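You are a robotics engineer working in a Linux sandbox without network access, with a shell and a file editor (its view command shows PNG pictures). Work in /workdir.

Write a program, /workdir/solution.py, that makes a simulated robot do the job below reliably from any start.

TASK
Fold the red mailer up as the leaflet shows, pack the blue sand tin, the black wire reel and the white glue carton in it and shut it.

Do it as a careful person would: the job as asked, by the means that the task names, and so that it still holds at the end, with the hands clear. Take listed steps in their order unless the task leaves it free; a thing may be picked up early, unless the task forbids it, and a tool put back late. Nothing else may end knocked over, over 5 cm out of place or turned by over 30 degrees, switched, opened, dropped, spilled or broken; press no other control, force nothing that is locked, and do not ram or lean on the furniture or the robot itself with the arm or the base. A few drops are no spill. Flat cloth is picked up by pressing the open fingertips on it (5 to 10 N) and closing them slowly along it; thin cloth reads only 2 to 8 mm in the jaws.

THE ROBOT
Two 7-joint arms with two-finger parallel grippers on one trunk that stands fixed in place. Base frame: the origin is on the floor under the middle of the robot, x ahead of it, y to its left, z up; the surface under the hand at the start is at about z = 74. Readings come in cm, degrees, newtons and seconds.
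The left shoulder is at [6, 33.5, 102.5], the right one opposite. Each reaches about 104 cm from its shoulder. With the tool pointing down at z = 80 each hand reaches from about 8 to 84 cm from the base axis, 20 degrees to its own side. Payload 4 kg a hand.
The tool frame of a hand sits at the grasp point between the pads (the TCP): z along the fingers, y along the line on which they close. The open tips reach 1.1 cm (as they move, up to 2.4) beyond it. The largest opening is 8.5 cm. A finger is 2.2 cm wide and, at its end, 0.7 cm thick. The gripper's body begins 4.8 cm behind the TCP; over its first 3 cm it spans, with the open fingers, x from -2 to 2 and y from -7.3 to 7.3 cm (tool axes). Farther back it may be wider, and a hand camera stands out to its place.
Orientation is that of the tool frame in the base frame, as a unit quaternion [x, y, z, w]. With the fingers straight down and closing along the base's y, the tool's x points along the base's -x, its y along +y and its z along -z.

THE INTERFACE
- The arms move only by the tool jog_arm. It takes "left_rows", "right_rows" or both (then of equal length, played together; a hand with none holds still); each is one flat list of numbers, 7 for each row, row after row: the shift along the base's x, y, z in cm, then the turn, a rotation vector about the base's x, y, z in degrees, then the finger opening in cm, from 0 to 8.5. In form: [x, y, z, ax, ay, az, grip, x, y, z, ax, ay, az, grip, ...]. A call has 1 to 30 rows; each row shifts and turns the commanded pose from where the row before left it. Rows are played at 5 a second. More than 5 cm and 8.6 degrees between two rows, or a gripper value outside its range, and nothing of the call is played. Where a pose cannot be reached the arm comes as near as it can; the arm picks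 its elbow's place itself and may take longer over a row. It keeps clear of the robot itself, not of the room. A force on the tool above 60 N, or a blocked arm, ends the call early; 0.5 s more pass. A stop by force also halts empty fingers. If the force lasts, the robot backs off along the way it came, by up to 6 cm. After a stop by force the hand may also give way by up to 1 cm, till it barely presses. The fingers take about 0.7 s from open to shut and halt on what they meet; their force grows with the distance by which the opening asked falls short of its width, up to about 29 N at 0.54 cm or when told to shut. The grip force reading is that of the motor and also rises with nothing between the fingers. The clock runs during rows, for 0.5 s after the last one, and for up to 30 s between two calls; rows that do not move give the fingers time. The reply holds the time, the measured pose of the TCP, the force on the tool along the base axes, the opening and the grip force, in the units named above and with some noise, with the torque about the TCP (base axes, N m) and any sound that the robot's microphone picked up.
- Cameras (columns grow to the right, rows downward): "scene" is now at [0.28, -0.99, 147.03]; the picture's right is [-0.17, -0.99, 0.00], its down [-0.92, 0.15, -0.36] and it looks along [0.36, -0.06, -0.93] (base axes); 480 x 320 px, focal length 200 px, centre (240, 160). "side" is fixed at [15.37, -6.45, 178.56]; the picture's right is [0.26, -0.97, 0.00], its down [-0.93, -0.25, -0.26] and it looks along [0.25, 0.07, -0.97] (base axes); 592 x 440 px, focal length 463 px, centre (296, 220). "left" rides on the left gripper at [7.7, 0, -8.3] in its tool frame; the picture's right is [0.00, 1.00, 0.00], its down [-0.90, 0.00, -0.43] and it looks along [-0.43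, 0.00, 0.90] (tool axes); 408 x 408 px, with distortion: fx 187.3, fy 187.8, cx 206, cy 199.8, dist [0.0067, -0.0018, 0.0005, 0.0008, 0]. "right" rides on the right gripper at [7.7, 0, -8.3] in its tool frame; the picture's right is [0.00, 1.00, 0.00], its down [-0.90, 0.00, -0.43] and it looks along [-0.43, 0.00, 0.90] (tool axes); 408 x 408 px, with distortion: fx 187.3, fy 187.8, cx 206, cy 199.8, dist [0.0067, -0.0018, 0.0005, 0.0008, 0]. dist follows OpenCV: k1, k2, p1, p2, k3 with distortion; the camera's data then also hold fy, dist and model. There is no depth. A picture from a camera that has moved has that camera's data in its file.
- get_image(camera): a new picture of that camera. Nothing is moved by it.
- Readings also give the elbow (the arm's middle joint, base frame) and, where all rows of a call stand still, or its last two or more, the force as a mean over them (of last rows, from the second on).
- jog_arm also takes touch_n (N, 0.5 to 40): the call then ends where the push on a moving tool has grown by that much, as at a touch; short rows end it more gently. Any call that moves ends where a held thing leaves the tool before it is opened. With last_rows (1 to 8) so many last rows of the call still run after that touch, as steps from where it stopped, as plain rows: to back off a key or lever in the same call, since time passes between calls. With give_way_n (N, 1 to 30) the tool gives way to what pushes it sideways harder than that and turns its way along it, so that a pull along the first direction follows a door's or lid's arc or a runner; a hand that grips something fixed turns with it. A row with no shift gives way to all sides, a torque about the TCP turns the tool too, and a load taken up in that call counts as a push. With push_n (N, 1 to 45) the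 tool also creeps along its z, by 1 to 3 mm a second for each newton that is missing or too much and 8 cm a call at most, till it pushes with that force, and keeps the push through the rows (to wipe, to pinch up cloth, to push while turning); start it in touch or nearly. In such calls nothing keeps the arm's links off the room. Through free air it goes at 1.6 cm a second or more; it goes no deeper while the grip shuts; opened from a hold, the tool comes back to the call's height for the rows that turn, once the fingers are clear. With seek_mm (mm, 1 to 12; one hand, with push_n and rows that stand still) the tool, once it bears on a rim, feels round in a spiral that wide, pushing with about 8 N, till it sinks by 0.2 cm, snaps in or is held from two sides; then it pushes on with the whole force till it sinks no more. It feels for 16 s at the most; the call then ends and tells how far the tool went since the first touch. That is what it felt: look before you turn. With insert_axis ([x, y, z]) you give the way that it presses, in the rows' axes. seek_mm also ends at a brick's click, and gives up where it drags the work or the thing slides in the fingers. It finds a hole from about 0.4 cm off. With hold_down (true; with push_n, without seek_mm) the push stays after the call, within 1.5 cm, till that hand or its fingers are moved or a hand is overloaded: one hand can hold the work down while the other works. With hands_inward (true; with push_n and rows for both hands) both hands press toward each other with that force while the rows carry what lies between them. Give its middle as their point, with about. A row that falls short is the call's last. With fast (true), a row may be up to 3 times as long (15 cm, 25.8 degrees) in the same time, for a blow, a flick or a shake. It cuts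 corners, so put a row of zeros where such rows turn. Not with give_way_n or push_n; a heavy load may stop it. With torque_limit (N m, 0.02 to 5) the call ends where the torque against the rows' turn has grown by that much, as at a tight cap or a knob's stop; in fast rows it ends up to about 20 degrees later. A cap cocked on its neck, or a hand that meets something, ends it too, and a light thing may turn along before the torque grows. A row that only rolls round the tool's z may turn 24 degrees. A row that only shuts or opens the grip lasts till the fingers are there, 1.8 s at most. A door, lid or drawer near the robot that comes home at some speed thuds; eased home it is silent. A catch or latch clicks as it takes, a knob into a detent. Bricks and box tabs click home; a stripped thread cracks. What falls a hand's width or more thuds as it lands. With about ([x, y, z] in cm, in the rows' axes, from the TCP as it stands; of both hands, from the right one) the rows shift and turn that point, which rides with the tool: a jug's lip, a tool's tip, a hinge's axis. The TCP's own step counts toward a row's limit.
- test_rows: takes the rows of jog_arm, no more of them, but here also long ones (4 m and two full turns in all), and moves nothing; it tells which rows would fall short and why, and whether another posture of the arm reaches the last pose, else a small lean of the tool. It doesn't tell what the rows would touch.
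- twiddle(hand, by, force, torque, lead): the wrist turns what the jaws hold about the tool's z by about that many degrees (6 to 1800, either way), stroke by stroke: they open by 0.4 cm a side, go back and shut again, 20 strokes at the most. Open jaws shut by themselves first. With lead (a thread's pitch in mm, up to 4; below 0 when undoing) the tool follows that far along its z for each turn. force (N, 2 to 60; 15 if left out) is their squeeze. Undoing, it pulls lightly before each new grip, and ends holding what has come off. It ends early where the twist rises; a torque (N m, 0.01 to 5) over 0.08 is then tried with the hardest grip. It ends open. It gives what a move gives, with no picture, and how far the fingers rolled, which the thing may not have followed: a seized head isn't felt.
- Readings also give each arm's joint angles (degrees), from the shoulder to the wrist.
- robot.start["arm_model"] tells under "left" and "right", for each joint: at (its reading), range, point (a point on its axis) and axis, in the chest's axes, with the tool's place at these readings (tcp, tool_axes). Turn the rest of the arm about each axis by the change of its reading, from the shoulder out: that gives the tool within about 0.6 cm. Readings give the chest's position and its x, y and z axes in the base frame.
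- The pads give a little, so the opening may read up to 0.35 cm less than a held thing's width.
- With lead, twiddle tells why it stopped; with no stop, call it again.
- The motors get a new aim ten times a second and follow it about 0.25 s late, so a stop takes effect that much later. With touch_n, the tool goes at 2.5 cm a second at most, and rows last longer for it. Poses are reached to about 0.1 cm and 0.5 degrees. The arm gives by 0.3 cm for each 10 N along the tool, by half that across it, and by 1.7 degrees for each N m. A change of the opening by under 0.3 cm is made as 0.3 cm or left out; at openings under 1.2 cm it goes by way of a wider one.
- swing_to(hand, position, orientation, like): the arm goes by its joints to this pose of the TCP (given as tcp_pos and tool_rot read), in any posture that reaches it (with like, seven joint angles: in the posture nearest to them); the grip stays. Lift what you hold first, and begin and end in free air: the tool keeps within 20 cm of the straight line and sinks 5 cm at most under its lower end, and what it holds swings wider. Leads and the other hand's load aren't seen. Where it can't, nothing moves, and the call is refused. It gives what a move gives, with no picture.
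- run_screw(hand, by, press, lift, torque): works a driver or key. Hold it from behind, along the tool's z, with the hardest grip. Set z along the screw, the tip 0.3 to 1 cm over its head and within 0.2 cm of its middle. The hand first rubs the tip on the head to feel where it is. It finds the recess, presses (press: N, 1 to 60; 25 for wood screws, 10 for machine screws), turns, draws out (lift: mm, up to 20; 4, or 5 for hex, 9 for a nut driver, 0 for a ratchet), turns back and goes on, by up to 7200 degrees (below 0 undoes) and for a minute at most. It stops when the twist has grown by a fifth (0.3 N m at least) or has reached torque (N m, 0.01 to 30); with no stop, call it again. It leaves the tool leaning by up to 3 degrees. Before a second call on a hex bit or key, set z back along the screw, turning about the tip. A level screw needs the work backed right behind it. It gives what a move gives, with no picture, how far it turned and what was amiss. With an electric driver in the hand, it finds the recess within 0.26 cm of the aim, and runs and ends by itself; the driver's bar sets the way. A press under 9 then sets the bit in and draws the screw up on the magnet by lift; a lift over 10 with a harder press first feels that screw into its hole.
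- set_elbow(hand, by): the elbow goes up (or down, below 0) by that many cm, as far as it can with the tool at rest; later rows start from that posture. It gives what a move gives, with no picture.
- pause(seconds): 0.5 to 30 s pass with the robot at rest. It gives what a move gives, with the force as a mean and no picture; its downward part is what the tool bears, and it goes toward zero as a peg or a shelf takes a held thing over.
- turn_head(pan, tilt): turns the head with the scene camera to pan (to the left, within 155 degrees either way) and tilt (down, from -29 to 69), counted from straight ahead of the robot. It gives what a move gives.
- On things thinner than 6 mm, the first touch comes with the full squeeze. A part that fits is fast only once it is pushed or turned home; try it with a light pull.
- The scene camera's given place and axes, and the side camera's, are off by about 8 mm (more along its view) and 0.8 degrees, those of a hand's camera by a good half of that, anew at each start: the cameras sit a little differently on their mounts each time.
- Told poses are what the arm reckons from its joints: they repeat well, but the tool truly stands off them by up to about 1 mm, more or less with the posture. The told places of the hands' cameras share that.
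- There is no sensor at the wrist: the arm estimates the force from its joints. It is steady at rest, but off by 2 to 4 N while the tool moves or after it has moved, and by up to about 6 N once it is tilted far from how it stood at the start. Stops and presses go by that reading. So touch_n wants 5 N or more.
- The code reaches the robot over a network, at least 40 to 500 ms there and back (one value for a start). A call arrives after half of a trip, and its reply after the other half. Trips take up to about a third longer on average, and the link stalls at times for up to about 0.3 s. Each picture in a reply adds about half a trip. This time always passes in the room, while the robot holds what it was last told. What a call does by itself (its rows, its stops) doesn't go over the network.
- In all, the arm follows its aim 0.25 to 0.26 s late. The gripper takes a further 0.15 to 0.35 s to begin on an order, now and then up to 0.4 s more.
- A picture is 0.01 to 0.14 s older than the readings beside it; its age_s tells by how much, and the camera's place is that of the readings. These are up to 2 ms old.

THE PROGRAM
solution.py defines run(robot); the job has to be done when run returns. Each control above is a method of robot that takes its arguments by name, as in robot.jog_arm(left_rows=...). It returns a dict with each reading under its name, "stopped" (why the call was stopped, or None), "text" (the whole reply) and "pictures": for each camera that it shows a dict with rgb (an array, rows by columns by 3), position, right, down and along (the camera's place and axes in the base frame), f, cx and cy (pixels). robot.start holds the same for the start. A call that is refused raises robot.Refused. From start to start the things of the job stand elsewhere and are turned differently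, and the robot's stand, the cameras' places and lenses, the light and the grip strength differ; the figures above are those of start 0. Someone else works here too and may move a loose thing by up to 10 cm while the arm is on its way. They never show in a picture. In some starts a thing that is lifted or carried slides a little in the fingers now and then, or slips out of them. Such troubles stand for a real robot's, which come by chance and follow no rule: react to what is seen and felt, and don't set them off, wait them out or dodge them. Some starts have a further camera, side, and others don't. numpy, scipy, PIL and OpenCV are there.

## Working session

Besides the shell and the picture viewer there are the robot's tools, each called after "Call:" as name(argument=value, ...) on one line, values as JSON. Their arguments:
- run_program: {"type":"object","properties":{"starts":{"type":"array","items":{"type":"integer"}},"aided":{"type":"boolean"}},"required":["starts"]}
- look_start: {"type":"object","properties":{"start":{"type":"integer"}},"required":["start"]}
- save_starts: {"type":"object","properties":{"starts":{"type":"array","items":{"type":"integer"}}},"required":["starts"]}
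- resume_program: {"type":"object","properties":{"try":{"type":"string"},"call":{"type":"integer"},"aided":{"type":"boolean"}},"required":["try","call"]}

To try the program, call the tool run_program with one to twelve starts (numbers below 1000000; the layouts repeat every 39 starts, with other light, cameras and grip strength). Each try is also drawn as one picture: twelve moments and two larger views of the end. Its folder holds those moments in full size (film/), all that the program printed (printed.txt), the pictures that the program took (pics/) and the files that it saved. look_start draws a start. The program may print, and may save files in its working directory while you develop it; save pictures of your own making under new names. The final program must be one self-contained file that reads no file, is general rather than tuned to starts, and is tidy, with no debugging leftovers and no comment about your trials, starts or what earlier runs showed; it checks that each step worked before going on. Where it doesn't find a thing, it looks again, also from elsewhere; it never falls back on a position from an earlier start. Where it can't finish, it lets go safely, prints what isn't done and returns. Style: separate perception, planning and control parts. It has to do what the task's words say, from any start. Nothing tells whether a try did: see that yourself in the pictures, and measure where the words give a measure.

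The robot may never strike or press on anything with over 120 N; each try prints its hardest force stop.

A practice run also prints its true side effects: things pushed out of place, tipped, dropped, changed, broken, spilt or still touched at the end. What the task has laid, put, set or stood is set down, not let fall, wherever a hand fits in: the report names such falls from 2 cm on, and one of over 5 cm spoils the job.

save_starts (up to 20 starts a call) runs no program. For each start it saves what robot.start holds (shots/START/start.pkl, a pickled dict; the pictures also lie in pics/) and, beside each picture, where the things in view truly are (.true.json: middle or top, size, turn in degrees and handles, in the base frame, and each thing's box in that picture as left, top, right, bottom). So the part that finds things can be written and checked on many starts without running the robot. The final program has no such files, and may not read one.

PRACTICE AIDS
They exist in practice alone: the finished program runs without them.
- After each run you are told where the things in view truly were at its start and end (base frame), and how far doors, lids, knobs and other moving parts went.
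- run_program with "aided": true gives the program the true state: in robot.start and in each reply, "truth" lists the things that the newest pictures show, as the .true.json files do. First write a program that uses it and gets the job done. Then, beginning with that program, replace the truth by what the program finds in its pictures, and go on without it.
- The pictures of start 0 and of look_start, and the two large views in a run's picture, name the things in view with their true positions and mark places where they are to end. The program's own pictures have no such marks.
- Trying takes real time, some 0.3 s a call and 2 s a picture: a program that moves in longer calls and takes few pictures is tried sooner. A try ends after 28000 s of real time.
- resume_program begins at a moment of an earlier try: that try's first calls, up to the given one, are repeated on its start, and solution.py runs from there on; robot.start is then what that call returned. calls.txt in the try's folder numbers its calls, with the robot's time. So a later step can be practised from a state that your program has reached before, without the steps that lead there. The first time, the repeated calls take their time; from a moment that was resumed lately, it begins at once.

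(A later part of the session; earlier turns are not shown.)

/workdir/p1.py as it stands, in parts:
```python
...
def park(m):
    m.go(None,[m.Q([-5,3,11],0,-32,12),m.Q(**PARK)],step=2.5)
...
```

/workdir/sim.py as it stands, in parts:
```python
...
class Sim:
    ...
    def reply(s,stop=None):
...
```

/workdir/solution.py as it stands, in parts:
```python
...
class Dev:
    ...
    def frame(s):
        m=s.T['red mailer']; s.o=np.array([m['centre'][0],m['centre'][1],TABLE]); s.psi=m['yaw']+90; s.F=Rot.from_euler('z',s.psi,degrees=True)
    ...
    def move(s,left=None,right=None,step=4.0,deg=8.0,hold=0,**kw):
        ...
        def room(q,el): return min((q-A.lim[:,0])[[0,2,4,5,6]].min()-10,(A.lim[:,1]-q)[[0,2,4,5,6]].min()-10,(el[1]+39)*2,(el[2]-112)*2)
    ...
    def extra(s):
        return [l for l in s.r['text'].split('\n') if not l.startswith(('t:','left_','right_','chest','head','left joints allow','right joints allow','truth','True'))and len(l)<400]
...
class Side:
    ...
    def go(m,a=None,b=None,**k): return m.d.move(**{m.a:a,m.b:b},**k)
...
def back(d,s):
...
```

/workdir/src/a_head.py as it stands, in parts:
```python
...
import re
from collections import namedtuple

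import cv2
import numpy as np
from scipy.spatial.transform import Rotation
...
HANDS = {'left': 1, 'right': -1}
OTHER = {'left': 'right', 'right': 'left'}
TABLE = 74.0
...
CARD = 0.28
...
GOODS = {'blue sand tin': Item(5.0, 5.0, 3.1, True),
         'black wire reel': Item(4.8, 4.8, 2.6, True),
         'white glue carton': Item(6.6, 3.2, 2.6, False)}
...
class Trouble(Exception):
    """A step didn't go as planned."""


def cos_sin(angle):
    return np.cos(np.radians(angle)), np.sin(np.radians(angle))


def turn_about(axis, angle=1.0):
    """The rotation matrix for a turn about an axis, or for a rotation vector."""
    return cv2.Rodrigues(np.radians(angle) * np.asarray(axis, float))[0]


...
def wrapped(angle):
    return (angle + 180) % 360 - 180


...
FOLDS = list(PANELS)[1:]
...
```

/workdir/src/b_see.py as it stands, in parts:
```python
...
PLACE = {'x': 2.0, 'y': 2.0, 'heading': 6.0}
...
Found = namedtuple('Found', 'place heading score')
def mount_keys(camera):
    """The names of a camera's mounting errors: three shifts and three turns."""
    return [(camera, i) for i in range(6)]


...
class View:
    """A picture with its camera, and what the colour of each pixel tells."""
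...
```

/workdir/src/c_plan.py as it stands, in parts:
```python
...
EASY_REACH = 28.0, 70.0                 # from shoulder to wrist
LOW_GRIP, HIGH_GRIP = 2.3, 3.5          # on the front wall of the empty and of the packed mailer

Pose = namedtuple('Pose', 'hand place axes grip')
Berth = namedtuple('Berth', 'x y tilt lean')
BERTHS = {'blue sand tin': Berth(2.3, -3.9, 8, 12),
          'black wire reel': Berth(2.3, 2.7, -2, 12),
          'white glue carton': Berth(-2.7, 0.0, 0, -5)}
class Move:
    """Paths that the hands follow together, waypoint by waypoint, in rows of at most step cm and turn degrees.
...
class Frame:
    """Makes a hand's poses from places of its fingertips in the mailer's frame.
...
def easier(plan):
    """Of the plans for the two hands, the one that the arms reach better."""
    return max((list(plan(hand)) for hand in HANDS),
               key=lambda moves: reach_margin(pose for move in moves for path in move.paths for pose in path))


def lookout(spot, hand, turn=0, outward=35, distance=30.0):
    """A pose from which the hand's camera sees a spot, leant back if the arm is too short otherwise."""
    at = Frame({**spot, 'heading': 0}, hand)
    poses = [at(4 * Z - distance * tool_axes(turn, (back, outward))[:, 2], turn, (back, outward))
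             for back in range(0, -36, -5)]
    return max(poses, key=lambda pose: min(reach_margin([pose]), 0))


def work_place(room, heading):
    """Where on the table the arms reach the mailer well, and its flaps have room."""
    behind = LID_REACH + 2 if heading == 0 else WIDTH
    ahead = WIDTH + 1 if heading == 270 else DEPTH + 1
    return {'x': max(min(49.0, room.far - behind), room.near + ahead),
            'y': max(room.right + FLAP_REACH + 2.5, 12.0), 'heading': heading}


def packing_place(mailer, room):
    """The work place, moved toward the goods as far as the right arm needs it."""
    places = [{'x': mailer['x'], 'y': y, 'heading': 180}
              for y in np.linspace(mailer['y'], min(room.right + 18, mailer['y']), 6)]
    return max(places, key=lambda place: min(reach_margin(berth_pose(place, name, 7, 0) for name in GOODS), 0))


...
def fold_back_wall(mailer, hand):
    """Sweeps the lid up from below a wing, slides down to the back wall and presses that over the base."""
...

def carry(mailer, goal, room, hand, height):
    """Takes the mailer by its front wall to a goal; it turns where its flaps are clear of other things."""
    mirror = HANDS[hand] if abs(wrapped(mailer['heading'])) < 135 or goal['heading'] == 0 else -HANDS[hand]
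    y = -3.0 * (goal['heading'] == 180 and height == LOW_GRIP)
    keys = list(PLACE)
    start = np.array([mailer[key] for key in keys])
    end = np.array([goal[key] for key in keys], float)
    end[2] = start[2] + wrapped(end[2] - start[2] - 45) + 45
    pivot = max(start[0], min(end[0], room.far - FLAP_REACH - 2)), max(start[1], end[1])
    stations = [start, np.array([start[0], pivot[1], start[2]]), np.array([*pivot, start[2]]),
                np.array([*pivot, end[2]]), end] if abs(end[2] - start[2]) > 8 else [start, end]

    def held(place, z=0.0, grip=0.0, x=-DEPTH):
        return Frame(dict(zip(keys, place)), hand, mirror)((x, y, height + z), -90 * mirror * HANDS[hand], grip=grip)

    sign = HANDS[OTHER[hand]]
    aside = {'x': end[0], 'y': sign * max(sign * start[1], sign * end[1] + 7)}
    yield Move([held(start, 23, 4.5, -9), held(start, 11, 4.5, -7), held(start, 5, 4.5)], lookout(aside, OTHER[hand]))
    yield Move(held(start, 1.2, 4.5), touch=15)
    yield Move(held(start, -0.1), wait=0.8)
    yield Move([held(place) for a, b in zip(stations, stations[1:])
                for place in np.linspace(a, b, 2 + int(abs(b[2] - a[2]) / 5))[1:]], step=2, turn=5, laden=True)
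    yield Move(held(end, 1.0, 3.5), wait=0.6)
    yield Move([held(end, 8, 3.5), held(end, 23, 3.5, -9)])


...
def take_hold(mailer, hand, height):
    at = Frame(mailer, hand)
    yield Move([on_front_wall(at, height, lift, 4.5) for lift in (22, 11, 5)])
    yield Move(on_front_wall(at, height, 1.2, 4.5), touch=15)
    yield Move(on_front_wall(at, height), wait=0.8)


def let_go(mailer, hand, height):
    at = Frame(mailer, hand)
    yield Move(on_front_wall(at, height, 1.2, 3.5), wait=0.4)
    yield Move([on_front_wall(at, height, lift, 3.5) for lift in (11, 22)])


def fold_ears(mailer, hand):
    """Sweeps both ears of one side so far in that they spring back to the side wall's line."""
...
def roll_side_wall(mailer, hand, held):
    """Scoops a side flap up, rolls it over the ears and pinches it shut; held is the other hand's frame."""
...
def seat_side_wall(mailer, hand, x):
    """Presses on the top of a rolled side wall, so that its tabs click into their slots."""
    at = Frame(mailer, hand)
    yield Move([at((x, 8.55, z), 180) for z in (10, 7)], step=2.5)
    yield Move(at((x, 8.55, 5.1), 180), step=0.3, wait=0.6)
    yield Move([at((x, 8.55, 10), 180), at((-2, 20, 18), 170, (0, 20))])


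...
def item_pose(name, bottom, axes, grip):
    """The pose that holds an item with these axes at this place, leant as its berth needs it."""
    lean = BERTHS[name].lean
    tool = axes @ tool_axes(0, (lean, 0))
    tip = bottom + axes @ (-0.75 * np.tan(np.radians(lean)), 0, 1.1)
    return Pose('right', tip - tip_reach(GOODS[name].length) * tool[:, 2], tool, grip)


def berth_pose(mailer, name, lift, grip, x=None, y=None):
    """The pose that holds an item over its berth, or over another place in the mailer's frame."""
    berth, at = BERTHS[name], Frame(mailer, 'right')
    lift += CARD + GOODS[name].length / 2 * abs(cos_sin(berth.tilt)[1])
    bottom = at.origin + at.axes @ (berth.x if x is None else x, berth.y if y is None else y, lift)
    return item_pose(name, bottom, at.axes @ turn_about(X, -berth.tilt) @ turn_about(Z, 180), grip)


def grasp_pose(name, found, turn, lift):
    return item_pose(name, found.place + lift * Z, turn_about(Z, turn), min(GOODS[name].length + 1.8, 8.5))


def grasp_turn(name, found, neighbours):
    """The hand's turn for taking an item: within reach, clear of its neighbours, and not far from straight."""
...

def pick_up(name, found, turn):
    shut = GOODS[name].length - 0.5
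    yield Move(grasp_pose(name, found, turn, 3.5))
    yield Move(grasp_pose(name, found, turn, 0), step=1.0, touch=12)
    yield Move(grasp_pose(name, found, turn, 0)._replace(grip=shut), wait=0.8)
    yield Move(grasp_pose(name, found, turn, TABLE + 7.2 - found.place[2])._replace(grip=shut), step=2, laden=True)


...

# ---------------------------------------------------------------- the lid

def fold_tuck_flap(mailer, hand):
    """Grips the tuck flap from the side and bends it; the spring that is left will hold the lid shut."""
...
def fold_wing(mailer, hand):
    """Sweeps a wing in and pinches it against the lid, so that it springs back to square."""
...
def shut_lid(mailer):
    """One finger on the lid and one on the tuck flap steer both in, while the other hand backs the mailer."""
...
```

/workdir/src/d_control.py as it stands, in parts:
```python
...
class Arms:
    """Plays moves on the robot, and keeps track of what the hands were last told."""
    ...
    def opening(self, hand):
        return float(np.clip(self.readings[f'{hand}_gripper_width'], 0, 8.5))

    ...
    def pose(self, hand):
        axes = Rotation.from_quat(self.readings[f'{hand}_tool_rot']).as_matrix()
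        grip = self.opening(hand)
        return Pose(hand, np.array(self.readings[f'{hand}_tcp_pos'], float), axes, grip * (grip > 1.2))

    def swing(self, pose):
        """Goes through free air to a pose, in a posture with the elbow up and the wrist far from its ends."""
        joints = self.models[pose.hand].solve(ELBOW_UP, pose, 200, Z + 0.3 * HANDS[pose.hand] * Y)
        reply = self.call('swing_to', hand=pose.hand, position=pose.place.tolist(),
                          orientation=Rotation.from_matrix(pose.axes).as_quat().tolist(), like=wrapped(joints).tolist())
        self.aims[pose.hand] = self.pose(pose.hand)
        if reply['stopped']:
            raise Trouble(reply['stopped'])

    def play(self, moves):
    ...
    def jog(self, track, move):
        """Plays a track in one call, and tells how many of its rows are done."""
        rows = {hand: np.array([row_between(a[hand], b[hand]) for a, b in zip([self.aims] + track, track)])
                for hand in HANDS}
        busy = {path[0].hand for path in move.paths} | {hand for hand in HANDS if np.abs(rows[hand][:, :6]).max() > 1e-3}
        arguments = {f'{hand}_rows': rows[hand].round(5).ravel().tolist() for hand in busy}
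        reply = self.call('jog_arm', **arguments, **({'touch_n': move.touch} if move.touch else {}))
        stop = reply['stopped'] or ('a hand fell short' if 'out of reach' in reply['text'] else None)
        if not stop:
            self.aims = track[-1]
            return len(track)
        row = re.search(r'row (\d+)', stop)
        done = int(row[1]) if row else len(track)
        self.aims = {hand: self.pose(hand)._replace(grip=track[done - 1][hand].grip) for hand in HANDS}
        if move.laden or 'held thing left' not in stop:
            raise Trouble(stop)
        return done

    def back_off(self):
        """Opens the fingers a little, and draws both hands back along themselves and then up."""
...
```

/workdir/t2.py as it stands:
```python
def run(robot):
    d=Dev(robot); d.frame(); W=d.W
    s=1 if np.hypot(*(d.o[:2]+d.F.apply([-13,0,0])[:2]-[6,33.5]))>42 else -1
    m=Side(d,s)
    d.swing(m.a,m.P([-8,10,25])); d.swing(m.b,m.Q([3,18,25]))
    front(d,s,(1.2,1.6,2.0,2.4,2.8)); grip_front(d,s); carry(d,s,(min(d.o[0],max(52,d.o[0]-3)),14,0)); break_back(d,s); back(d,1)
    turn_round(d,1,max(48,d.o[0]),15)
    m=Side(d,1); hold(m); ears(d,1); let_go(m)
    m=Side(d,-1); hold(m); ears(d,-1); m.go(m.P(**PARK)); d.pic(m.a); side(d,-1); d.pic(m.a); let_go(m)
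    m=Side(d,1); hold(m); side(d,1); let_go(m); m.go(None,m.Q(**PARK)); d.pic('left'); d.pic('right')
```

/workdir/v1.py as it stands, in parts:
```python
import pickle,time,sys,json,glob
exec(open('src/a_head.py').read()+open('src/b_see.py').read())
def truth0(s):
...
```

```bash
cd /workdir && python3 - <<'EOF'
import re
p=open('src/c_plan.py').read()
a=p.index('def pick_up('); b=p.index('# ---------------------------------------------------------------- the lid')
p=p[:a]+'''def search_spots(mailer, room):
    """Places to look for the goods from: beside the mailer first, then all round it."""
    x, y = room.near + 18, room.right - 10
    return [{'x': x + dx, 'y': y + dy} for dx, dy in ((0, 0), (8, -6), (-8, -6))] + [
        {'x': mailer['x'] + 8, 'y': mailer['y'] - 5}]


def raised(pose, lift, grip=None):
    return pose._replace(place=pose.place + lift * Z, grip=pose.grip if grip is None else grip)


def pick_up(name, found, turn):
    shut = grasp_pose(name, found, turn, 0)._replace(grip=GOODS[name].length - 0.5)
    yield Move(grasp_pose(name, found, turn, 3.5))
    yield Move(grasp_pose(name, found, turn, 0), step=0.6, touch=12)
    yield Move(shut, wait=0.8)
    yield Move(raised(shut, TABLE + CLEAR - found.place[2]), step=2, laden=True)


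def way_in(mailer, name, grip):
    """The way of an item in over the side wall, well away from the lid, to above its berth."""
    return [berth_pose(mailer, name, CLEAR, grip, -2.7, 21), berth_pose(mailer, name, CLEAR, grip, -2.7),
            berth_pose(mailer, name, CLEAR, grip)]


def lower(pose):
    """Lowers a held item to where it is to stand, ever more slowly, feeling for what lies below."""
    yield Move([raised(pose, lift) for lift in (4, 3.4, 2.8, 2.2, *np.linspace(1.8, 0, 7))], step=1, touch=10, laden=True)


def release(pose, name):
    free = pose._replace(grip=GOODS[name].length + 0.6)
    yield Move(free, wait=0.6)
    yield Move(raised(free, CLEAR), step=2)


def way_out(mailer, name):
    free = GOODS[name].length + 0.6
    yield Move([berth_pose(mailer, name, 12, free, -4), berth_pose(mailer, name, 22, free, -4, 16)])


'''+p[b:]
p=p.replace("LOW_GRIP, HIGH_GRIP = 2.3, 3.5          # on the front wall of the empty and of the packed mailer\n","LOW_GRIP, HIGH_GRIP = 2.3, 3.5          # on the front wall of the empty and of the packed mailer\nCLEAR = 8.0                             # the height at which the goods pass over the walls\n")
p=p.replace("berth_pose(place, name, 7, 0)","berth_pose(place, name, CLEAR, 0)")
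open('src/c_plan.py','w').write(p)
h=open('src/a_head.py').read()
h=h.replace('''    """A step didn't go as planned."""
''','''    """A step didn't go as planned."""


class Touched(Trouble):
    """A hand that was feeling its way met something."""
''')
open('src/a_head.py','w').write(h)
c=open('src/d_control.py').read()
c=c.replace('''        if move.laden or 'held thing left' not in stop:
''','''        if 'as much as was asked' in stop:
            raise Touched('a hand met something')
        if move.laden or 'held thing left' not in stop:
''')
c=c.replace('''    def swing(self, pose):''','''    def park(self, *poses):
        """Goes to poses in free air, where the aims are set right by the readings."""
        self.play([Move(*poses)])
        self.aims.update({pose.hand: self.pose(pose.hand)._replace(grip=pose.grip) for pose in poses})

    def swing(self, pose):''')
open('src/d_control.py','w').write(c)
EOF
cat > src/e_job.py <<'EOF'

# ======================================================================================
# The job
# ======================================================================================

LOOKOUTS = ((0, 35), (-70, 25), (50, 45))       # the hands' turn and outward lean, the usual pair first
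LEAST_SCORES = {'blue sand tin': 0.45, 'black wire reel': 0.25, 'white glue carton': 0.45}


class Job:
    """The steps of the job. Each is checked by sight, and repeated where it hasn't worked."""

    def __init__(self, robot):
        self.robot, self.arms = robot, Arms(robot)
        self.mailer = {'x': 45.0, 'y': 10.0, 'heading': 0.0, **dict.fromkeys(FOLDS, 0.0)}
        self.room, self.views = None, []

    def steps(self):
        return [('find the mailer', self.survey),
                ('fold the front wall up', self.front_wall),
                ('fold the back wall up', self.back_wall),
                *((f'fold the ears in with the {hand} hand', partial(self.ears, hand)) for hand in ('right', 'left')),
                *((f'roll a side wall with the {hand} hand', partial(self.side_wall, hand)) for hand in HANDS),
                *((f'pack the {name}', partial(self.pack, name)) for name in GOODS),
                ('fold the tuck flap', self.tuck_flap),
                *((f'fold a wing with the {hand} hand', partial(self.wing, hand)) for hand in HANDS),
                ('shut the lid', self.lid)]

    # ------------------------------------------------------------ looking

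    def look_from(self, turn, outward):
        self.arms.park(*(lookout(self.mailer, hand, turn, outward) for hand in HANDS))
        return [self.arms.view(hand) for hand in HANDS]

    def survey(self):
        """Finds the flat blank, calibrates the cameras on it, and sees how much room there is."""
        first = [View(camera, self.robot.start['pictures'][camera]) for camera in ('scene', *HANDS)]
        self.mailer = search_mailer(first, self.mailer)
        for hand in HANDS:
            self.arms.swing(lookout(self.mailer, hand, *LOOKOUTS[-1]))
        for _ in range(3):
            views = [view for place in LOOKOUTS[::-1] for view in self.look_from(*place)] + [self.arms.view('scene')]
            self.mailer = search_mailer(views[-3:], self.mailer)
            mailer, share = calibrate(views, self.mailer)
            if share > 0.8:
                self.mailer, self.room = mailer, find_room(first + views, mailer)
                return
        raise Trouble('no flat blank is seen')

    def inspect(self, worked=()):
        """Sees where the mailer stands and how far the folds worked on went, from elsewhere if need be."""
        for place in LOOKOUTS:
            self.views = self.look_from(*place)
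            mailer, share = track_mailer(self.views, self.mailer, worked)
            if share > 0.6:
                self.mailer = mailer
                return
        raise Trouble('the mailer is not seen as it should be')

    def stands_at(self, place, mailer, distance, angle):
        return (np.hypot(mailer['x'] - place['x'], mailer['y'] - place['y']) < distance
                and abs(wrapped(mailer['heading'] - place['heading'])) < angle)

    # ------------------------------------------------------------ trying

    def achieve(self, act, usual, done, tries=3):
        """Acts and inspects until done() holds; usual tells what the action makes of the mailer."""
        for attempt in range(tries):
            if done():
                return
            try:
                act(attempt)
                self.mailer.update(usual)
            except Trouble as trouble:
                print(f'Backing off: {trouble}')
                self.arms.back_off()
            self.inspect([name for name in usual if name in FOLDS])
        if not done():
            raise Trouble(f'it did not work in {tries} tries')

    def fold(self, act, usual, least, tries=3):
        """Acts until the folds named in least have gone at least so far."""
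        self.achieve(act, usual, lambda: all(self.mailer[name] >= angle for name, angle in least.items()), tries)

    def with_either_hand(self, plan, *arguments):
        self.arms.play(easier(lambda hand: plan(self.mailer, hand, *arguments)))

    def with_hold(self, hand, height, moves):
        """One hand plays the moves while the other holds the front wall."""
        self.arms.play(take_hold(self.mailer, OTHER[hand], height))
        seen, _ = track_mailer([self.arms.view(hand)], self.mailer, ())
        if not self.stands_at(self.mailer, seen, 0.7, 4):
            raise Trouble('the mailer is not where the hand holds')
        self.arms.play(moves)
        self.arms.play(let_go(self.mailer, OTHER[hand], height))

    def bring_to(self, place, height):
        self.achieve(lambda _: self.with_either_hand(carry, place, self.room, height), place,
                     lambda: self.stands_at(place, self.mailer, 2.5, 7), tries=5)

    # ------------------------------------------------------------ folding

    def front_wall(self):
        self.fold(lambda attempt: self.with_either_hand(lift_front_wall, min(1.7 + 0.25 * attempt, 2.6)),
                  {'front wall': 24}, {'front wall': 14}, tries=7)
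        self.fold(lambda _: self.with_either_hand(fold_front_wall),
                  {'front wall': 92, 'left front ear': -44, 'right front ear': -44}, {'front wall': 78})

    def back_wall(self):
        def crease(_):
            self.bring_to(work_place(self.room, 0), LOW_GRIP)
            self.with_either_hand(crease_back_wall)

        self.fold(crease, {'back wall': 29, 'front wall': 85}, {'back wall': 22}, tries=5)
        self.fold(lambda _: self.arms.play(fold_back_wall(self.mailer, 'left')),
                  {'back wall': 90, 'lid': 0, 'left back ear': -35, 'right back ear': -35}, {'back wall': 80})

    def ears(self, hand):
        self.bring_to(work_place(self.room, 180), LOW_GRIP)
        ears = [f'{Frame(self.mailer, hand).side} {end} ear' for end in ('front', 'back')]
        self.fold(lambda _: self.with_hold(hand, LOW_GRIP, fold_ears(self.mailer, hand)),
                  dict.fromkeys(ears, 86), dict.fromkeys(ears, 60))

    def side_wall(self, hand):
        side, clicks = Frame(self.mailer, hand).side, self.arms.clicks

        def stands():
            return self.mailer[f'{side} outer wall'] > 80

        def roll(attempt):
            self.with_hold(hand, LOW_GRIP, seat_side_wall(self.mailer, hand, 2.5 * (-1) ** attempt) if stands() else
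                           roll_side_wall(self.mailer, hand, Frame(self.mailer, OTHER[hand])))

        self.achieve(roll, {f'{side} {name}': 90 for name in ('outer wall', 'wall top', 'inner wall')},
                     lambda: stands() and self.arms.clicks >= clicks + 2, tries=4)

    def tuck_flap(self):
        self.bring_to(work_place(self.room, 180), HIGH_GRIP)
        self.fold(lambda _: self.with_hold('left', HIGH_GRIP, fold_tuck_flap(self.mailer, 'left')),
                  {'tuck flap': 55}, {'tuck flap': 40})

    def wing(self, hand):
        wing = f'{Frame(self.mailer, hand).side} lid wing'
        self.fold(lambda _: self.with_hold(hand, HIGH_GRIP, fold_wing(self.mailer, hand)), {wing: 90}, {wing: 75})

    def lid(self):
        def shut(_):
            self.bring_to(work_place(self.room, 270), HIGH_GRIP)
            self.arms.play(shut_lid(self.mailer))

        self.fold(shut, {'lid': 90, 'tuck flap': 88}, {'lid': 84})

    # ------------------------------------------------------------ packing

    def find_goods(self, name):
        """Looks from one place after another till the item shows; tells also where its neighbours are."""
        for spot in search_spots(self.mailer, self.room):
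            self.arms.park(lookout(spot, 'right', outward=0, distance=27))
            view = self.arms.view('right')
            region = (self.room.near, self.room.far), (spot['y'] - 26, spot['y'] + 22)
            finds = {item: find_item([view], self.mailer, item, *region, 0.2) for item in GOODS}
            finds = {item: found for item, found in finds.items() if found.score > LEAST_SCORES[item]}
            if name in finds:
                yield finds.pop(name), [found.place for found in finds.values()]

    def hover_over(self, name):
        """Brings the open hand over an item and sees it from there; returns its place and the hand's turn."""
        for found, neighbours in self.find_goods(name):
            for _ in range(3):
                turn = grasp_turn(name, found, neighbours)
                self.arms.play([Move([grasp_pose(name, found, turn, lift) for lift in (16, 9)])])
                x, y, _ = found.place
                found = find_item([self.arms.view('right')], self.mailer, name, (x - 12, x + 12), (y - 12, y + 12), 0.1)
                if found.score < LEAST_SCORES[name]:
                    break
                if np.hypot(*(found.place[:2] - (x, y))) < 1.5:
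                    return found, grasp_turn(name, found, neighbours)
        raise Trouble(f'the {name} is not found')

    def holds(self, name):
        return abs(self.arms.opening('right') - GOODS[name].length + 0.08) < 0.3

    def set_down(self, name, pose):
        """Lowers the held item to a pose, or to a touch just short of it, and lets go."""
        try:
            self.arms.play(lower(pose))
        except Touched:
            if self.arms.aims['right'].place[2] > pose.place[2] + 1.7:
                raise
        self.arms.play(release(self.arms.aims['right'], name))

    def transfer(self, name):
        """Takes an item into its berth; if it doesn't go in, it is put back."""
        found, turn = self.hover_over(name)
        shut = GOODS[name].length - 0.5
        self.arms.play(pick_up(name, found, turn))
        way = [self.arms.aims['right'], *way_in(self.mailer, name, shut)]
        if not self.holds(name):
            raise Trouble(f'the {name} is not in the hand')
        try:
            self.arms.play([Move(way, step=3, laden=True)])
            self.set_down(name, berth_pose(self.mailer, name, 0, shut))
        except Touched:
            self.arms.play([Move(way[::-1], step=3, laden=True)])
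            self.set_down(name, grasp_pose(name, found, turn, 0)._replace(grip=shut))
            raise
        self.arms.play(way_out(self.mailer, name))

    def is_packed(self, name):
        x, y, _ = berth_place(self.mailer, name)
        return find_item(self.views, self.mailer, name, (x - 2, x + 2), (y - 2, y + 2), 0.15).score > LEAST_SCORES[name]

    def pack(self, name):
        self.bring_to(packing_place(self.mailer, self.room), HIGH_GRIP)
        self.achieve(lambda _: self.transfer(name), {}, lambda: self.is_packed(name), tries=6)


def run(robot):
    job = Job(robot)
    steps = job.steps()
    for number, (_, step) in enumerate(steps):
        try:
            step()
        except Trouble as trouble:
            print(f'Stopped: {trouble}. Not done: ' + '; '.join(what for what, _ in steps[number:]))
            with suppress(Trouble):
                job.arms.back_off()
            return
    print('The mailer is folded, packed and shut.')
EOF
python3 - <<'EOF'
h=open('/workdir/src/a_head.py').read()
h=h.replace("from collections import namedtuple\n","from collections import namedtuple\nfrom contextlib import suppress\nfrom functools import partial\n")
open('/workdir/src/a_head.py','w').write(h)
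p=open('/workdir/src/c_plan.py').read()
p=p.replace("def carry(mailer, goal, room, hand, height):","def carry(mailer, hand, goal, room, height):")
p=p.replace('''def berth_pose(mailer, name, lift, grip, x=None, y=None):
    """The pose that holds an item over its berth, or over another place in the mailer's frame."""
    berth, at = BERTHS[name], Frame(mailer, 'right')
    lift += CARD + GOODS[name].length / 2 * abs(cos_sin(berth.tilt)[1])
    bottom = at.origin + at.axes @ (berth.x if x is None else x, berth.y if y is None else y, lift)
    return item_pose(name, bottom, at.axes @ turn_about(X, -berth.tilt) @ turn_about(Z, 180), grip)
''','''def berth_place(mailer, name, x=None, y=None):
    """The middle of an item's berth, or of another place in the mailer's frame."""
    berth, at = BERTHS[name], Frame(mailer, 'right')
    return at.origin + at.axes @ (berth.x if x is None else x, berth.y if y is None else y, CARD)


def berth_pose(mailer, name, lift, grip, x=None, y=None):
    """The pose that holds an item over its berth, tilted so that the hand clears the side wall."""
    tilt = BERTHS[name].tilt
    lift += GOODS[name].length / 2 * abs(cos_sin(tilt)[1])
    axes = turn_about(Z, mailer['heading'] + 180) @ turn_about(X, tilt)
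    return item_pose(name, berth_place(mailer, name, x, y) + lift * Z, axes, grip)
''')
open('/workdir/src/c_plan.py','w').write(p)
EOF
cat > src/z_dev.py <<'EOF'

# ---------------- dev hooks (not part of the final program)
import time as _time
TRUTH={}; SEEN=set(); LOCAL=[False]; T0=_time.time()
def _ab(n): return ''.join(w[0] for w in n.split()) if n!='lid' else n
def _note(reply):
    SEEN.clear()
    for t in reply.get('truth',[]): n=t['name'].replace('red mailer ',''); TRUTH[n]=t; SEEN.add(n)
def _true(m):
    t=TRUTH['red mailer']; return {**m,'x':t['centre'][0],'y':t['centre'][1],'heading':m['heading']+wrapped(t['yaw']+90-m['heading']),**{n:TRUTH[n]['now'] for n in FOLDS if n in TRUTH and 'now' in TRUTH[n]}}
_call=Arms.call
def call(self,control,**kw):
    r=_call(self,control,**kw); _note(r)
    ex=[l for l in r['text'].split('\n') if l.startswith(('heard','touch:','WARN'))]
    if control=='set_elbow': print(f"   elbow {kw['hand']} t={r['t']:.0f}",np.round(r[kw['hand']+'_elbow']).astype(int),np.round(r[kw['hand']+'_joint angles']).astype(int))
    if r['stopped']: ex.append('STOP '+r['stopped'][:70])
    if ex: print(f"   t={r['t']:.0f}",*ex)
    return r
Arms.call=call
_track=track_mailer; _last={}
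def track_mailer(views,mailer,worked):
    t0=_time.time()
    m,share=(_true(mailer),1.0) if LOCAL[0] else _track(views,mailer,worked)
    out=f" see{len(views)} t={JOB[0].arms.readings['t']:.0f} ({m['x']:.1f},{m['y']:.1f},{m['heading']:.0f}) q={share:.2f}"
    if 'red mailer' in TRUTH:
        t=_true(m); out+='' if LOCAL[0] else f" err({m['x']-t['x']:.2f},{m['y']-t['y']:.2f},{m['heading']-t['heading']:.1f})"
        out+=' '+' '.join(f"{_ab(n)}={m[n]:.0f}"+('' if LOCAL[0] else f"/{t[n]:.0f}") for n in FOLDS if n in worked or abs(m[n]-_last.get(n,0))>4 or(n in SEEN and abs(m[n]-t[n])>6))
    else: out+=' '+' '.join(f"{_ab(n)}={m[n]:.0f}" for n in FOLDS if n in worked or abs(m[n]-_last.get(n,0))>4)
    _last.update(m)
    if len(views)>1 or not LOCAL[0]: print(out)
    if not LOCAL[0]: _dump('track',views,mailer,worked,m)
    return m,share
_N=[0]
def _dump(kind,views,*rest):
    import pickle
    _N[0]+=1; pickle.dump(([v.raw for v in views],rest,dict(TRUTH),set(SEEN)),open(f'{_N[0]:03d}_{kind}.pkl','wb'))
_vinit=View.__init__
def vinit(self,camera,picture): _vinit(self,camera,picture); self.raw=(camera,picture)
View.__init__=vinit
_find=find_item
def find_item(views,mounts,name,xr,yr,cell):
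    t=TRUTH.get(name)
    if LOCAL[0]:
        c=np.array(t['centre'])-GOODS[name].height/2*Z
        return Found(c,t['yaw'],float(xr[0]<c[0]<xr[1] and yr[0]<c[1]<yr[1]))
    f=_find(views,mounts,name,xr,yr,cell); _dump('item',views,mounts,name,xr,yr,cell)
    e=f"err{np.round(f.place+GOODS[name].height/2*Z-t['centre'],2)}"+('' if GOODS[name].round else f" {wrapped(2*(f.heading-t['yaw']))/2:.0f}") if t and name in SEEN else ''
    if f.score>0.15 or cell<0.2: print(f"  {name.split()[-1]} c{cell} {np.round(f.place,1)} s={f.score:.2f} {e}")
    return f
_cal=calibrate
def calibrate(views,mailer):
    m,share=(_true(mailer),1.0) if LOCAL[0] else _cal(views,mailer)
    if not LOCAL[0]:
        _dump('cal',views,mailer)
        print(f" cal q={share:.2f}",*[np.round([m[k] for k in mount_keys(h)],2) for h in HANDS],*([np.round([m[k]-_true(m)[k] for k in PLACE],2)] if TRUTH else []))
    return m,share
_room=find_room
def find_room(views,mailer):
    r=_room(views[:3] if LOCAL[0] else views,JOB[1] if LOCAL[0] else mailer); print(' room',*np.round(r)); return r
_search=search_mailer
def search_mailer(views,mailer):
    if LOCAL[0] and views[0].camera!='scene': return mailer
    m=_search(views,mailer)
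    if LOCAL[0]: JOB.append(_cal(views,m)[0])
    return m
_view=Arms.view
def view(self,camera):
    if LOCAL[0]: v=View.__new__(View); v.camera='none'; return v
    return _view(self,camera)
Arms.view=view
JOB=[]; FIRST,LAST,RESUME=0,99,None
def run(robot):
    LOCAL[0]=type(robot).__name__=='Sim'; _note(robot.start); job=Job(robot); JOB.append(job)
    if RESUME: RESUME(job)
    for number,(what,step) in list(enumerate(job.steps()))[FIRST:LAST+1]:
        print(f"[{number}] {what} t={job.arms.readings['t']:.0f}")
        try: step()
        except Trouble as trouble: print('STOPPED',trouble); job.arms.back_off(); return
    print('DONE',f"t={job.arms.readings['t']:.0f}")
EOF
cat > build.sh <<'EOF'
#!/bin/sh
# build.sh          -> final program;  build.sh dev [extra.py] -> with hooks
cd /workdir
if [ "$1" = dev ]; then cat src/a_head.py src/b_see.py src/c_plan.py src/d_control.py src/e_job.py src/z_dev.py $2 > solution.py
else cat src/a_head.py src/b_see.py src/c_plan.py src/d_control.py src/e_job.py > solution.py; fi
EOF
chmod +x build.sh; ./build.sh dev; export OMP_NUM_THREADS=1; timeout 500 python3 sim.py 38 2>&1 | cut -c1-220
```

```text
[0] find the mailer t=0
 room 40.0 86.0 -14.0 78.0
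[1] fold the front wall up t=8
 see2 t=22 (55.2,10.7,6) q=1.00 fw=10
 see2 t=36 (55.6,10.8,6) q=1.00 fw=24
 see2 t=57 (55.6,10.8,6) q=1.00 fw=97 lfe=-47 rfe=-47
[2] fold the back wall up t=57
   elbow right t=59 [ 24 -32 141] [  7  25   1  85 -38  70   7]
 see2 t=74 (49.0,11.9,0) q=1.00 fw=88
 see2 t=100 (49.0,12.0,0) q=1.00 fw=88 bw=28
   elbow left t=104 [ 40  49 122] [-24  63   2  68 -56  79 138]
   t=112 touch: left prong~left lid wing, right driver~right lid wing
   t=114 touch: left prong~left lid wing
   t=118 touch: left prong~left lid wing
   t=123 touch: left prong~left lid wing
   t=137 touch: left prong~left lid wing
 see2 t=140 (47.7,11.8,5) q=1.00 bw=85 lid=1 lbe=-1 rbe=-1
[3] fold the ears in with the right hand t=140
 see2 t=164 (49.0,12.0,180) q=1.00 bw=73
   t=183 touch: right prong~left back ear
   t=199 touch: right prong~left front ear, right knuckle~left front ear
   t=203 touch: right knuckle~left front ear
 see2 t=215 (49.1,12.3,180) q=1.00 bw=81 lfe=84 lbe=84
[4] fold the ears in with the left hand t=215
   t=234 touch: left prong~right back ear
   t=251 touch: left prong~right front ear, left knuckle~right front ear
   t=254 touch: left knuckle~right front ear
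 see2 t=266 (49.2,12.0,180) q=1.00 rfe=84 rbe=84
[5] roll a side wall with the left hand t=266
   t=280 touch: left prong~right inner wall
 see2 t=318 (49.3,11.7,180) q=1.00 fw=86 row=44 rwt=28 riw=71
   t=344 touch: left prong~right inner wall
   t=347 touch: left prong~right inner wall
   t=351 touch: left prong~right inner wall
   t=353 touch: left prong~right inner wall
   t=355 touch: left prong~right inner wall
   t=356 touch: left prong~right inner wall
   t=357 touch: left prong~right inner wall
 see2 t=369 (49.4,11.6,180) q=1.00 row=39 rwt=25 riw=65
   t=395 touch: left prong~right inner wall
   t=398 touch: left prong~right inner wall
   t=402 touch: left prong~right inner wall
   t=404 touch: left prong~right inner wall
   t=406 touch: left prong~right inner wall
   t=407 touch: left prong~right inner wall
   t=408 touch: left prong~right inner wall
 see2 t=420 (49.5,11.5,180) q=1.00 row=39 rwt=26 riw=65
   t=446 touch: left prong~right inner wall
   t=450 touch: left prong~right inner wall
   t=454 touch: left prong~right inner wall
   t=455 touch: left prong~right inner wall
   t=457 touch: left prong~right inner wall
   t=459 touch: left prong~right inner wall
   t=460 touch: left prong~right inner wall
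 see2 t=472 (49.6,11.2,180) q=1.00 row=39 rwt=25 riw=64
STOPPED it did not work in 4 tries
real 43 sim 474 fmax 33
```

```bash
cd /workdir && export OMP_NUM_THREADS=1; cat dev.py p2.py t2.py > solution.py; timeout 500 python3 sim.py 38 2>&1 | cut -c1-170 | grep -v "^ear\|^  rel"
```

```text
swing left (-11,22,-41,91,15,72,-39) 0.0 (21,36,142) -> (-11,22,-41,91,15,72,-39) 0 
swing right (19,43,-18,50,12,88,-26) 0.0 (33,-24,133) -> (19,43,-18,50,12,88,-26) 1 
touch t=5 L(-13.6,-2.5,0.0)F(0,0,1) R(0.9,-2.2,0.6)F(6,-1,29)  
in 1.2 (-1.1,0.0) t=7 L(-12.5,-2.5,0.0)F(-18,0,1) R(0.8,-2.1,0.6)F(9,0,29)  
lift t=10 L(-10.3,-2.5,4.6)F(-11,0,8) R(0.7,-2.1,0.6)F(7,0,29)  fw=52
rel t=12   fw=19
press t=22 L(-2.4,5.0,1.6)F(-6,0,19) R(0.9,-2.1,0.6)F(6,0,29)  fw=163 lfe=-81 rfe=-81
front t=26   fw=94 lfe=-41 rfe=-41
grip t=31 L(-5.6,3.0,2.3)F(0,0,1) R(1.9,-4.0,12.0)F(0,0,0)  fw=90
carried t=33 L(-5.6,3.0,2.3)F(0,0,0) R(5.3,-7.1,12.0)F(0,0,0)  
hold t=35 L(-5.6,3.0,2.3)F(0,0,0) R(9.8,-4.5,0.5)F(0,0,16)  
up t=40 L(2.2,3.0,12.7)F(-2,1,0) R(9.8,-4.5,0.5)F(1,0,16) box(3.6,0.1,0.0,68.0) bw=68 fw=40
elbow right (39,-25,128) (14,53,2,78,-48,52,18) 42
down t=45 L(-5.6,3.0,2.3)F(0,0,2) R(8.0,-24.0,14.0)F(0,0,0)  bw=29 fw=90
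free t=48 L(-5.7,5.0,13.0)F(0,0,0) R(8.0,-24.0,14.0)F(0,0,0)  fw=86
elbow left (30,45,135) (-25,39,2,94,-41,63,138) 51
ready t=53 L(17.5,17.0,1.8)F(0,0,0) R(-1.7,-6.6,0.9)F(0,0,23)  
  >> touch: left prong~left lid wing, right driver~right lid wing
115 t=60 L(2.8,10.4,12.9)F(2,1,1) R(-1.8,-6.6,0.9)F(-1,0,23) box(-0.3,0.1,2.0,0.0) bw=99 llw=8 lid=7 rlw=-4
  >> touch: left prong~left lid wing
rel t=62 L(14.1,11.5,8.6)F(0,0,0) R(-1.8,-6.6,0.9)F(-1,0,23) box(-0.3,0.1,2.0,0.0) bw=54 llw=1 lid=1 rlw=-1
  >> touch: left prong~left lid wing
  >> touch: left prong~left lid wing
slid t=72 L(2.9,4.0,3.1)F(5,1,10) box(-0.2,0.0,1.0,0.0) bw=143 lbe=-5 rbe=-5
press t=79 L(2.3,3.9,1.8)F(5,0,19) R(-0.9,-13.6,0.5)F(0,0,23) box(-0.3,0.0,1.0,0.0) bw=161 fw=82 lbe=-80 lfe=-38 lid=-13 rbe=-80 rfe=-39
back t=87  box(-0.3,0.0,2.0,0.0) bw=94 lbe=-42 lid=1 rbe=-42
grip t=93 L(-5.6,-3.0,2.3)F(0,0,1) R(-2.0,-32.0,24.0)F(0,0,0)  bw=88 fw=90
carried t=105 L(-5.6,-3.0,2.3)F(0,0,0) R(0.1,33.2,24.0)F(0,0,0)  bw=82 rbe=-38
turned t=108   fw=87
hold t=112 L(-5.7,-2.0,2.4)F(0,0,1)  fw=90
  >> touch: right prong~left back ear
  >> touch: right prong~left front ear
hold t=151 R(-5.7,2.0,2.4)F(0,0,1)  bw=86
  >> touch: left prong~right back ear
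  >> touch: left prong~right front ear
tilt t=189 L(-3.5,-22.9,1.8)F(0,0,0) R(-5.7,2.0,4.8)F(0,0,0) box(-0.1,-0.2,0.0,8.0) fw=82
  >> touch: left prong~right inner wall
under t=192 L(-3.5,-20.8,1.7)F(0,0,-1) R(-5.6,2.0,2.3)F(0,0,1)  fw=90 riw=4 row=8 rwt=4
outer t=196 L(-1.5,-10.0,7.6)F(0,-2,0) R(-5.6,2.1,2.3)F(0,1,1)  bw=86 rbe=89 rfe=89 row=86
H2 20 t=198 L(-1.5,-9.3,7.6)F(0,-3,1) box(0.0,0.2,0.0,0.0) row=90
H2 40 t=199 L(-1.5,-8.8,7.4)F(0,-6,4) box(0.0,0.4,0.0,0.0) riw=6 rwt=10
H2 60 t=201 L(-1.5,-8.2,7.1)F(0,-5,6) box(0.0,0.4,0.0,0.0) lfe=81 rbe=91 rwt=32
flat t=205 L(-0.5,-8.6,7.5)F(0,-2,2) box(0.0,0.3,0.0,0.0) riw=8 rwt=45
over t=209 L(-0.5,-7.5,3.9)F(0,1,4)  bw=90 riw=18 rwt=97
narrow t=213 L(-0.5,-8.1,1.3)F(0,1,2)  riw=63 rwt=95
  >> sound: a click
pinch t=214 L(-0.5,-8.7,1.2)F(0,-1,1) box(0.0,0.3,0.0,0.0) riw=88 rwt=92
wiggle t=216 L(-0.5,-8.9,1.2)F(0,1,1)  
open t=218 L(-0.5,-9.0,1.4)F(0,0,0) R(-5.6,2.0,2.3)F(0,0,0) box(0.0,0.2,0.0,0.0) 
seat t=223 L(0.0,-8.5,6.0)F(0,0,14)  
side t=225   
hold t=232 L(-5.6,-2.0,2.4)F(0,0,1)  
tilt t=234 L(-5.7,-2.0,4.8)F(0,0,-1) R(-3.5,22.9,1.8)F(0,0,0) box(0.0,0.1,0.0,4.0) 
  >> touch: right prong~left inner wall, right driver~white glue carton
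under t=237 L(-5.7,-2.0,2.4)F(0,0,2) R(-3.5,20.8,1.7)F(0,1,-1)  liw=4 low=8 lwt=4
outer t=241 L(-5.6,-2.1,2.3)F(0,-1,1) R(-1.5,10.0,7.6)F(0,2,0)  lbe=89 lfe=89 low=86
H2 20 t=243 R(-1.5,9.3,7.6)F(0,3,1) box(0.0,-0.2,0.0,0.0) low=90
H2 40 t=244 R(-1.5,8.8,7.5)F(0,6,4) box(0.0,-0.4,0.0,0.0) liw=7 lwt=11
H2 60 t=246 R(-1.5,8.2,7.1)F(0,5,6) box(0.0,-0.4,0.0,0.0) lwt=33
flat t=250 R(-0.5,8.6,7.5)F(0,2,2) box(0.0,-0.2,0.0,0.0) lwt=46
over t=254 R(-0.5,7.5,3.9)F(0,-1,4)  liw=18 lwt=97
narrow t=258 R(-0.5,8.1,1.3)F(0,-1,2)  liw=64 lwt=95
  >> sound: a click
pinch t=260 R(-0.5,8.7,1.2)F(0,2,1) box(0.0,-0.3,0.0,0.0) liw=88 lwt=92
wiggle t=262 R(-0.5,8.9,1.2)F(0,-1,1)  
open t=263 L(-5.6,-2.0,2.3)F(0,0,0) R(-0.5,9.0,1.4)F(0,0,0)  
seat t=268 R(0.0,8.5,6.0)F(0,0,14)  
side t=270   
real 22 sim 275 fmax 49
```

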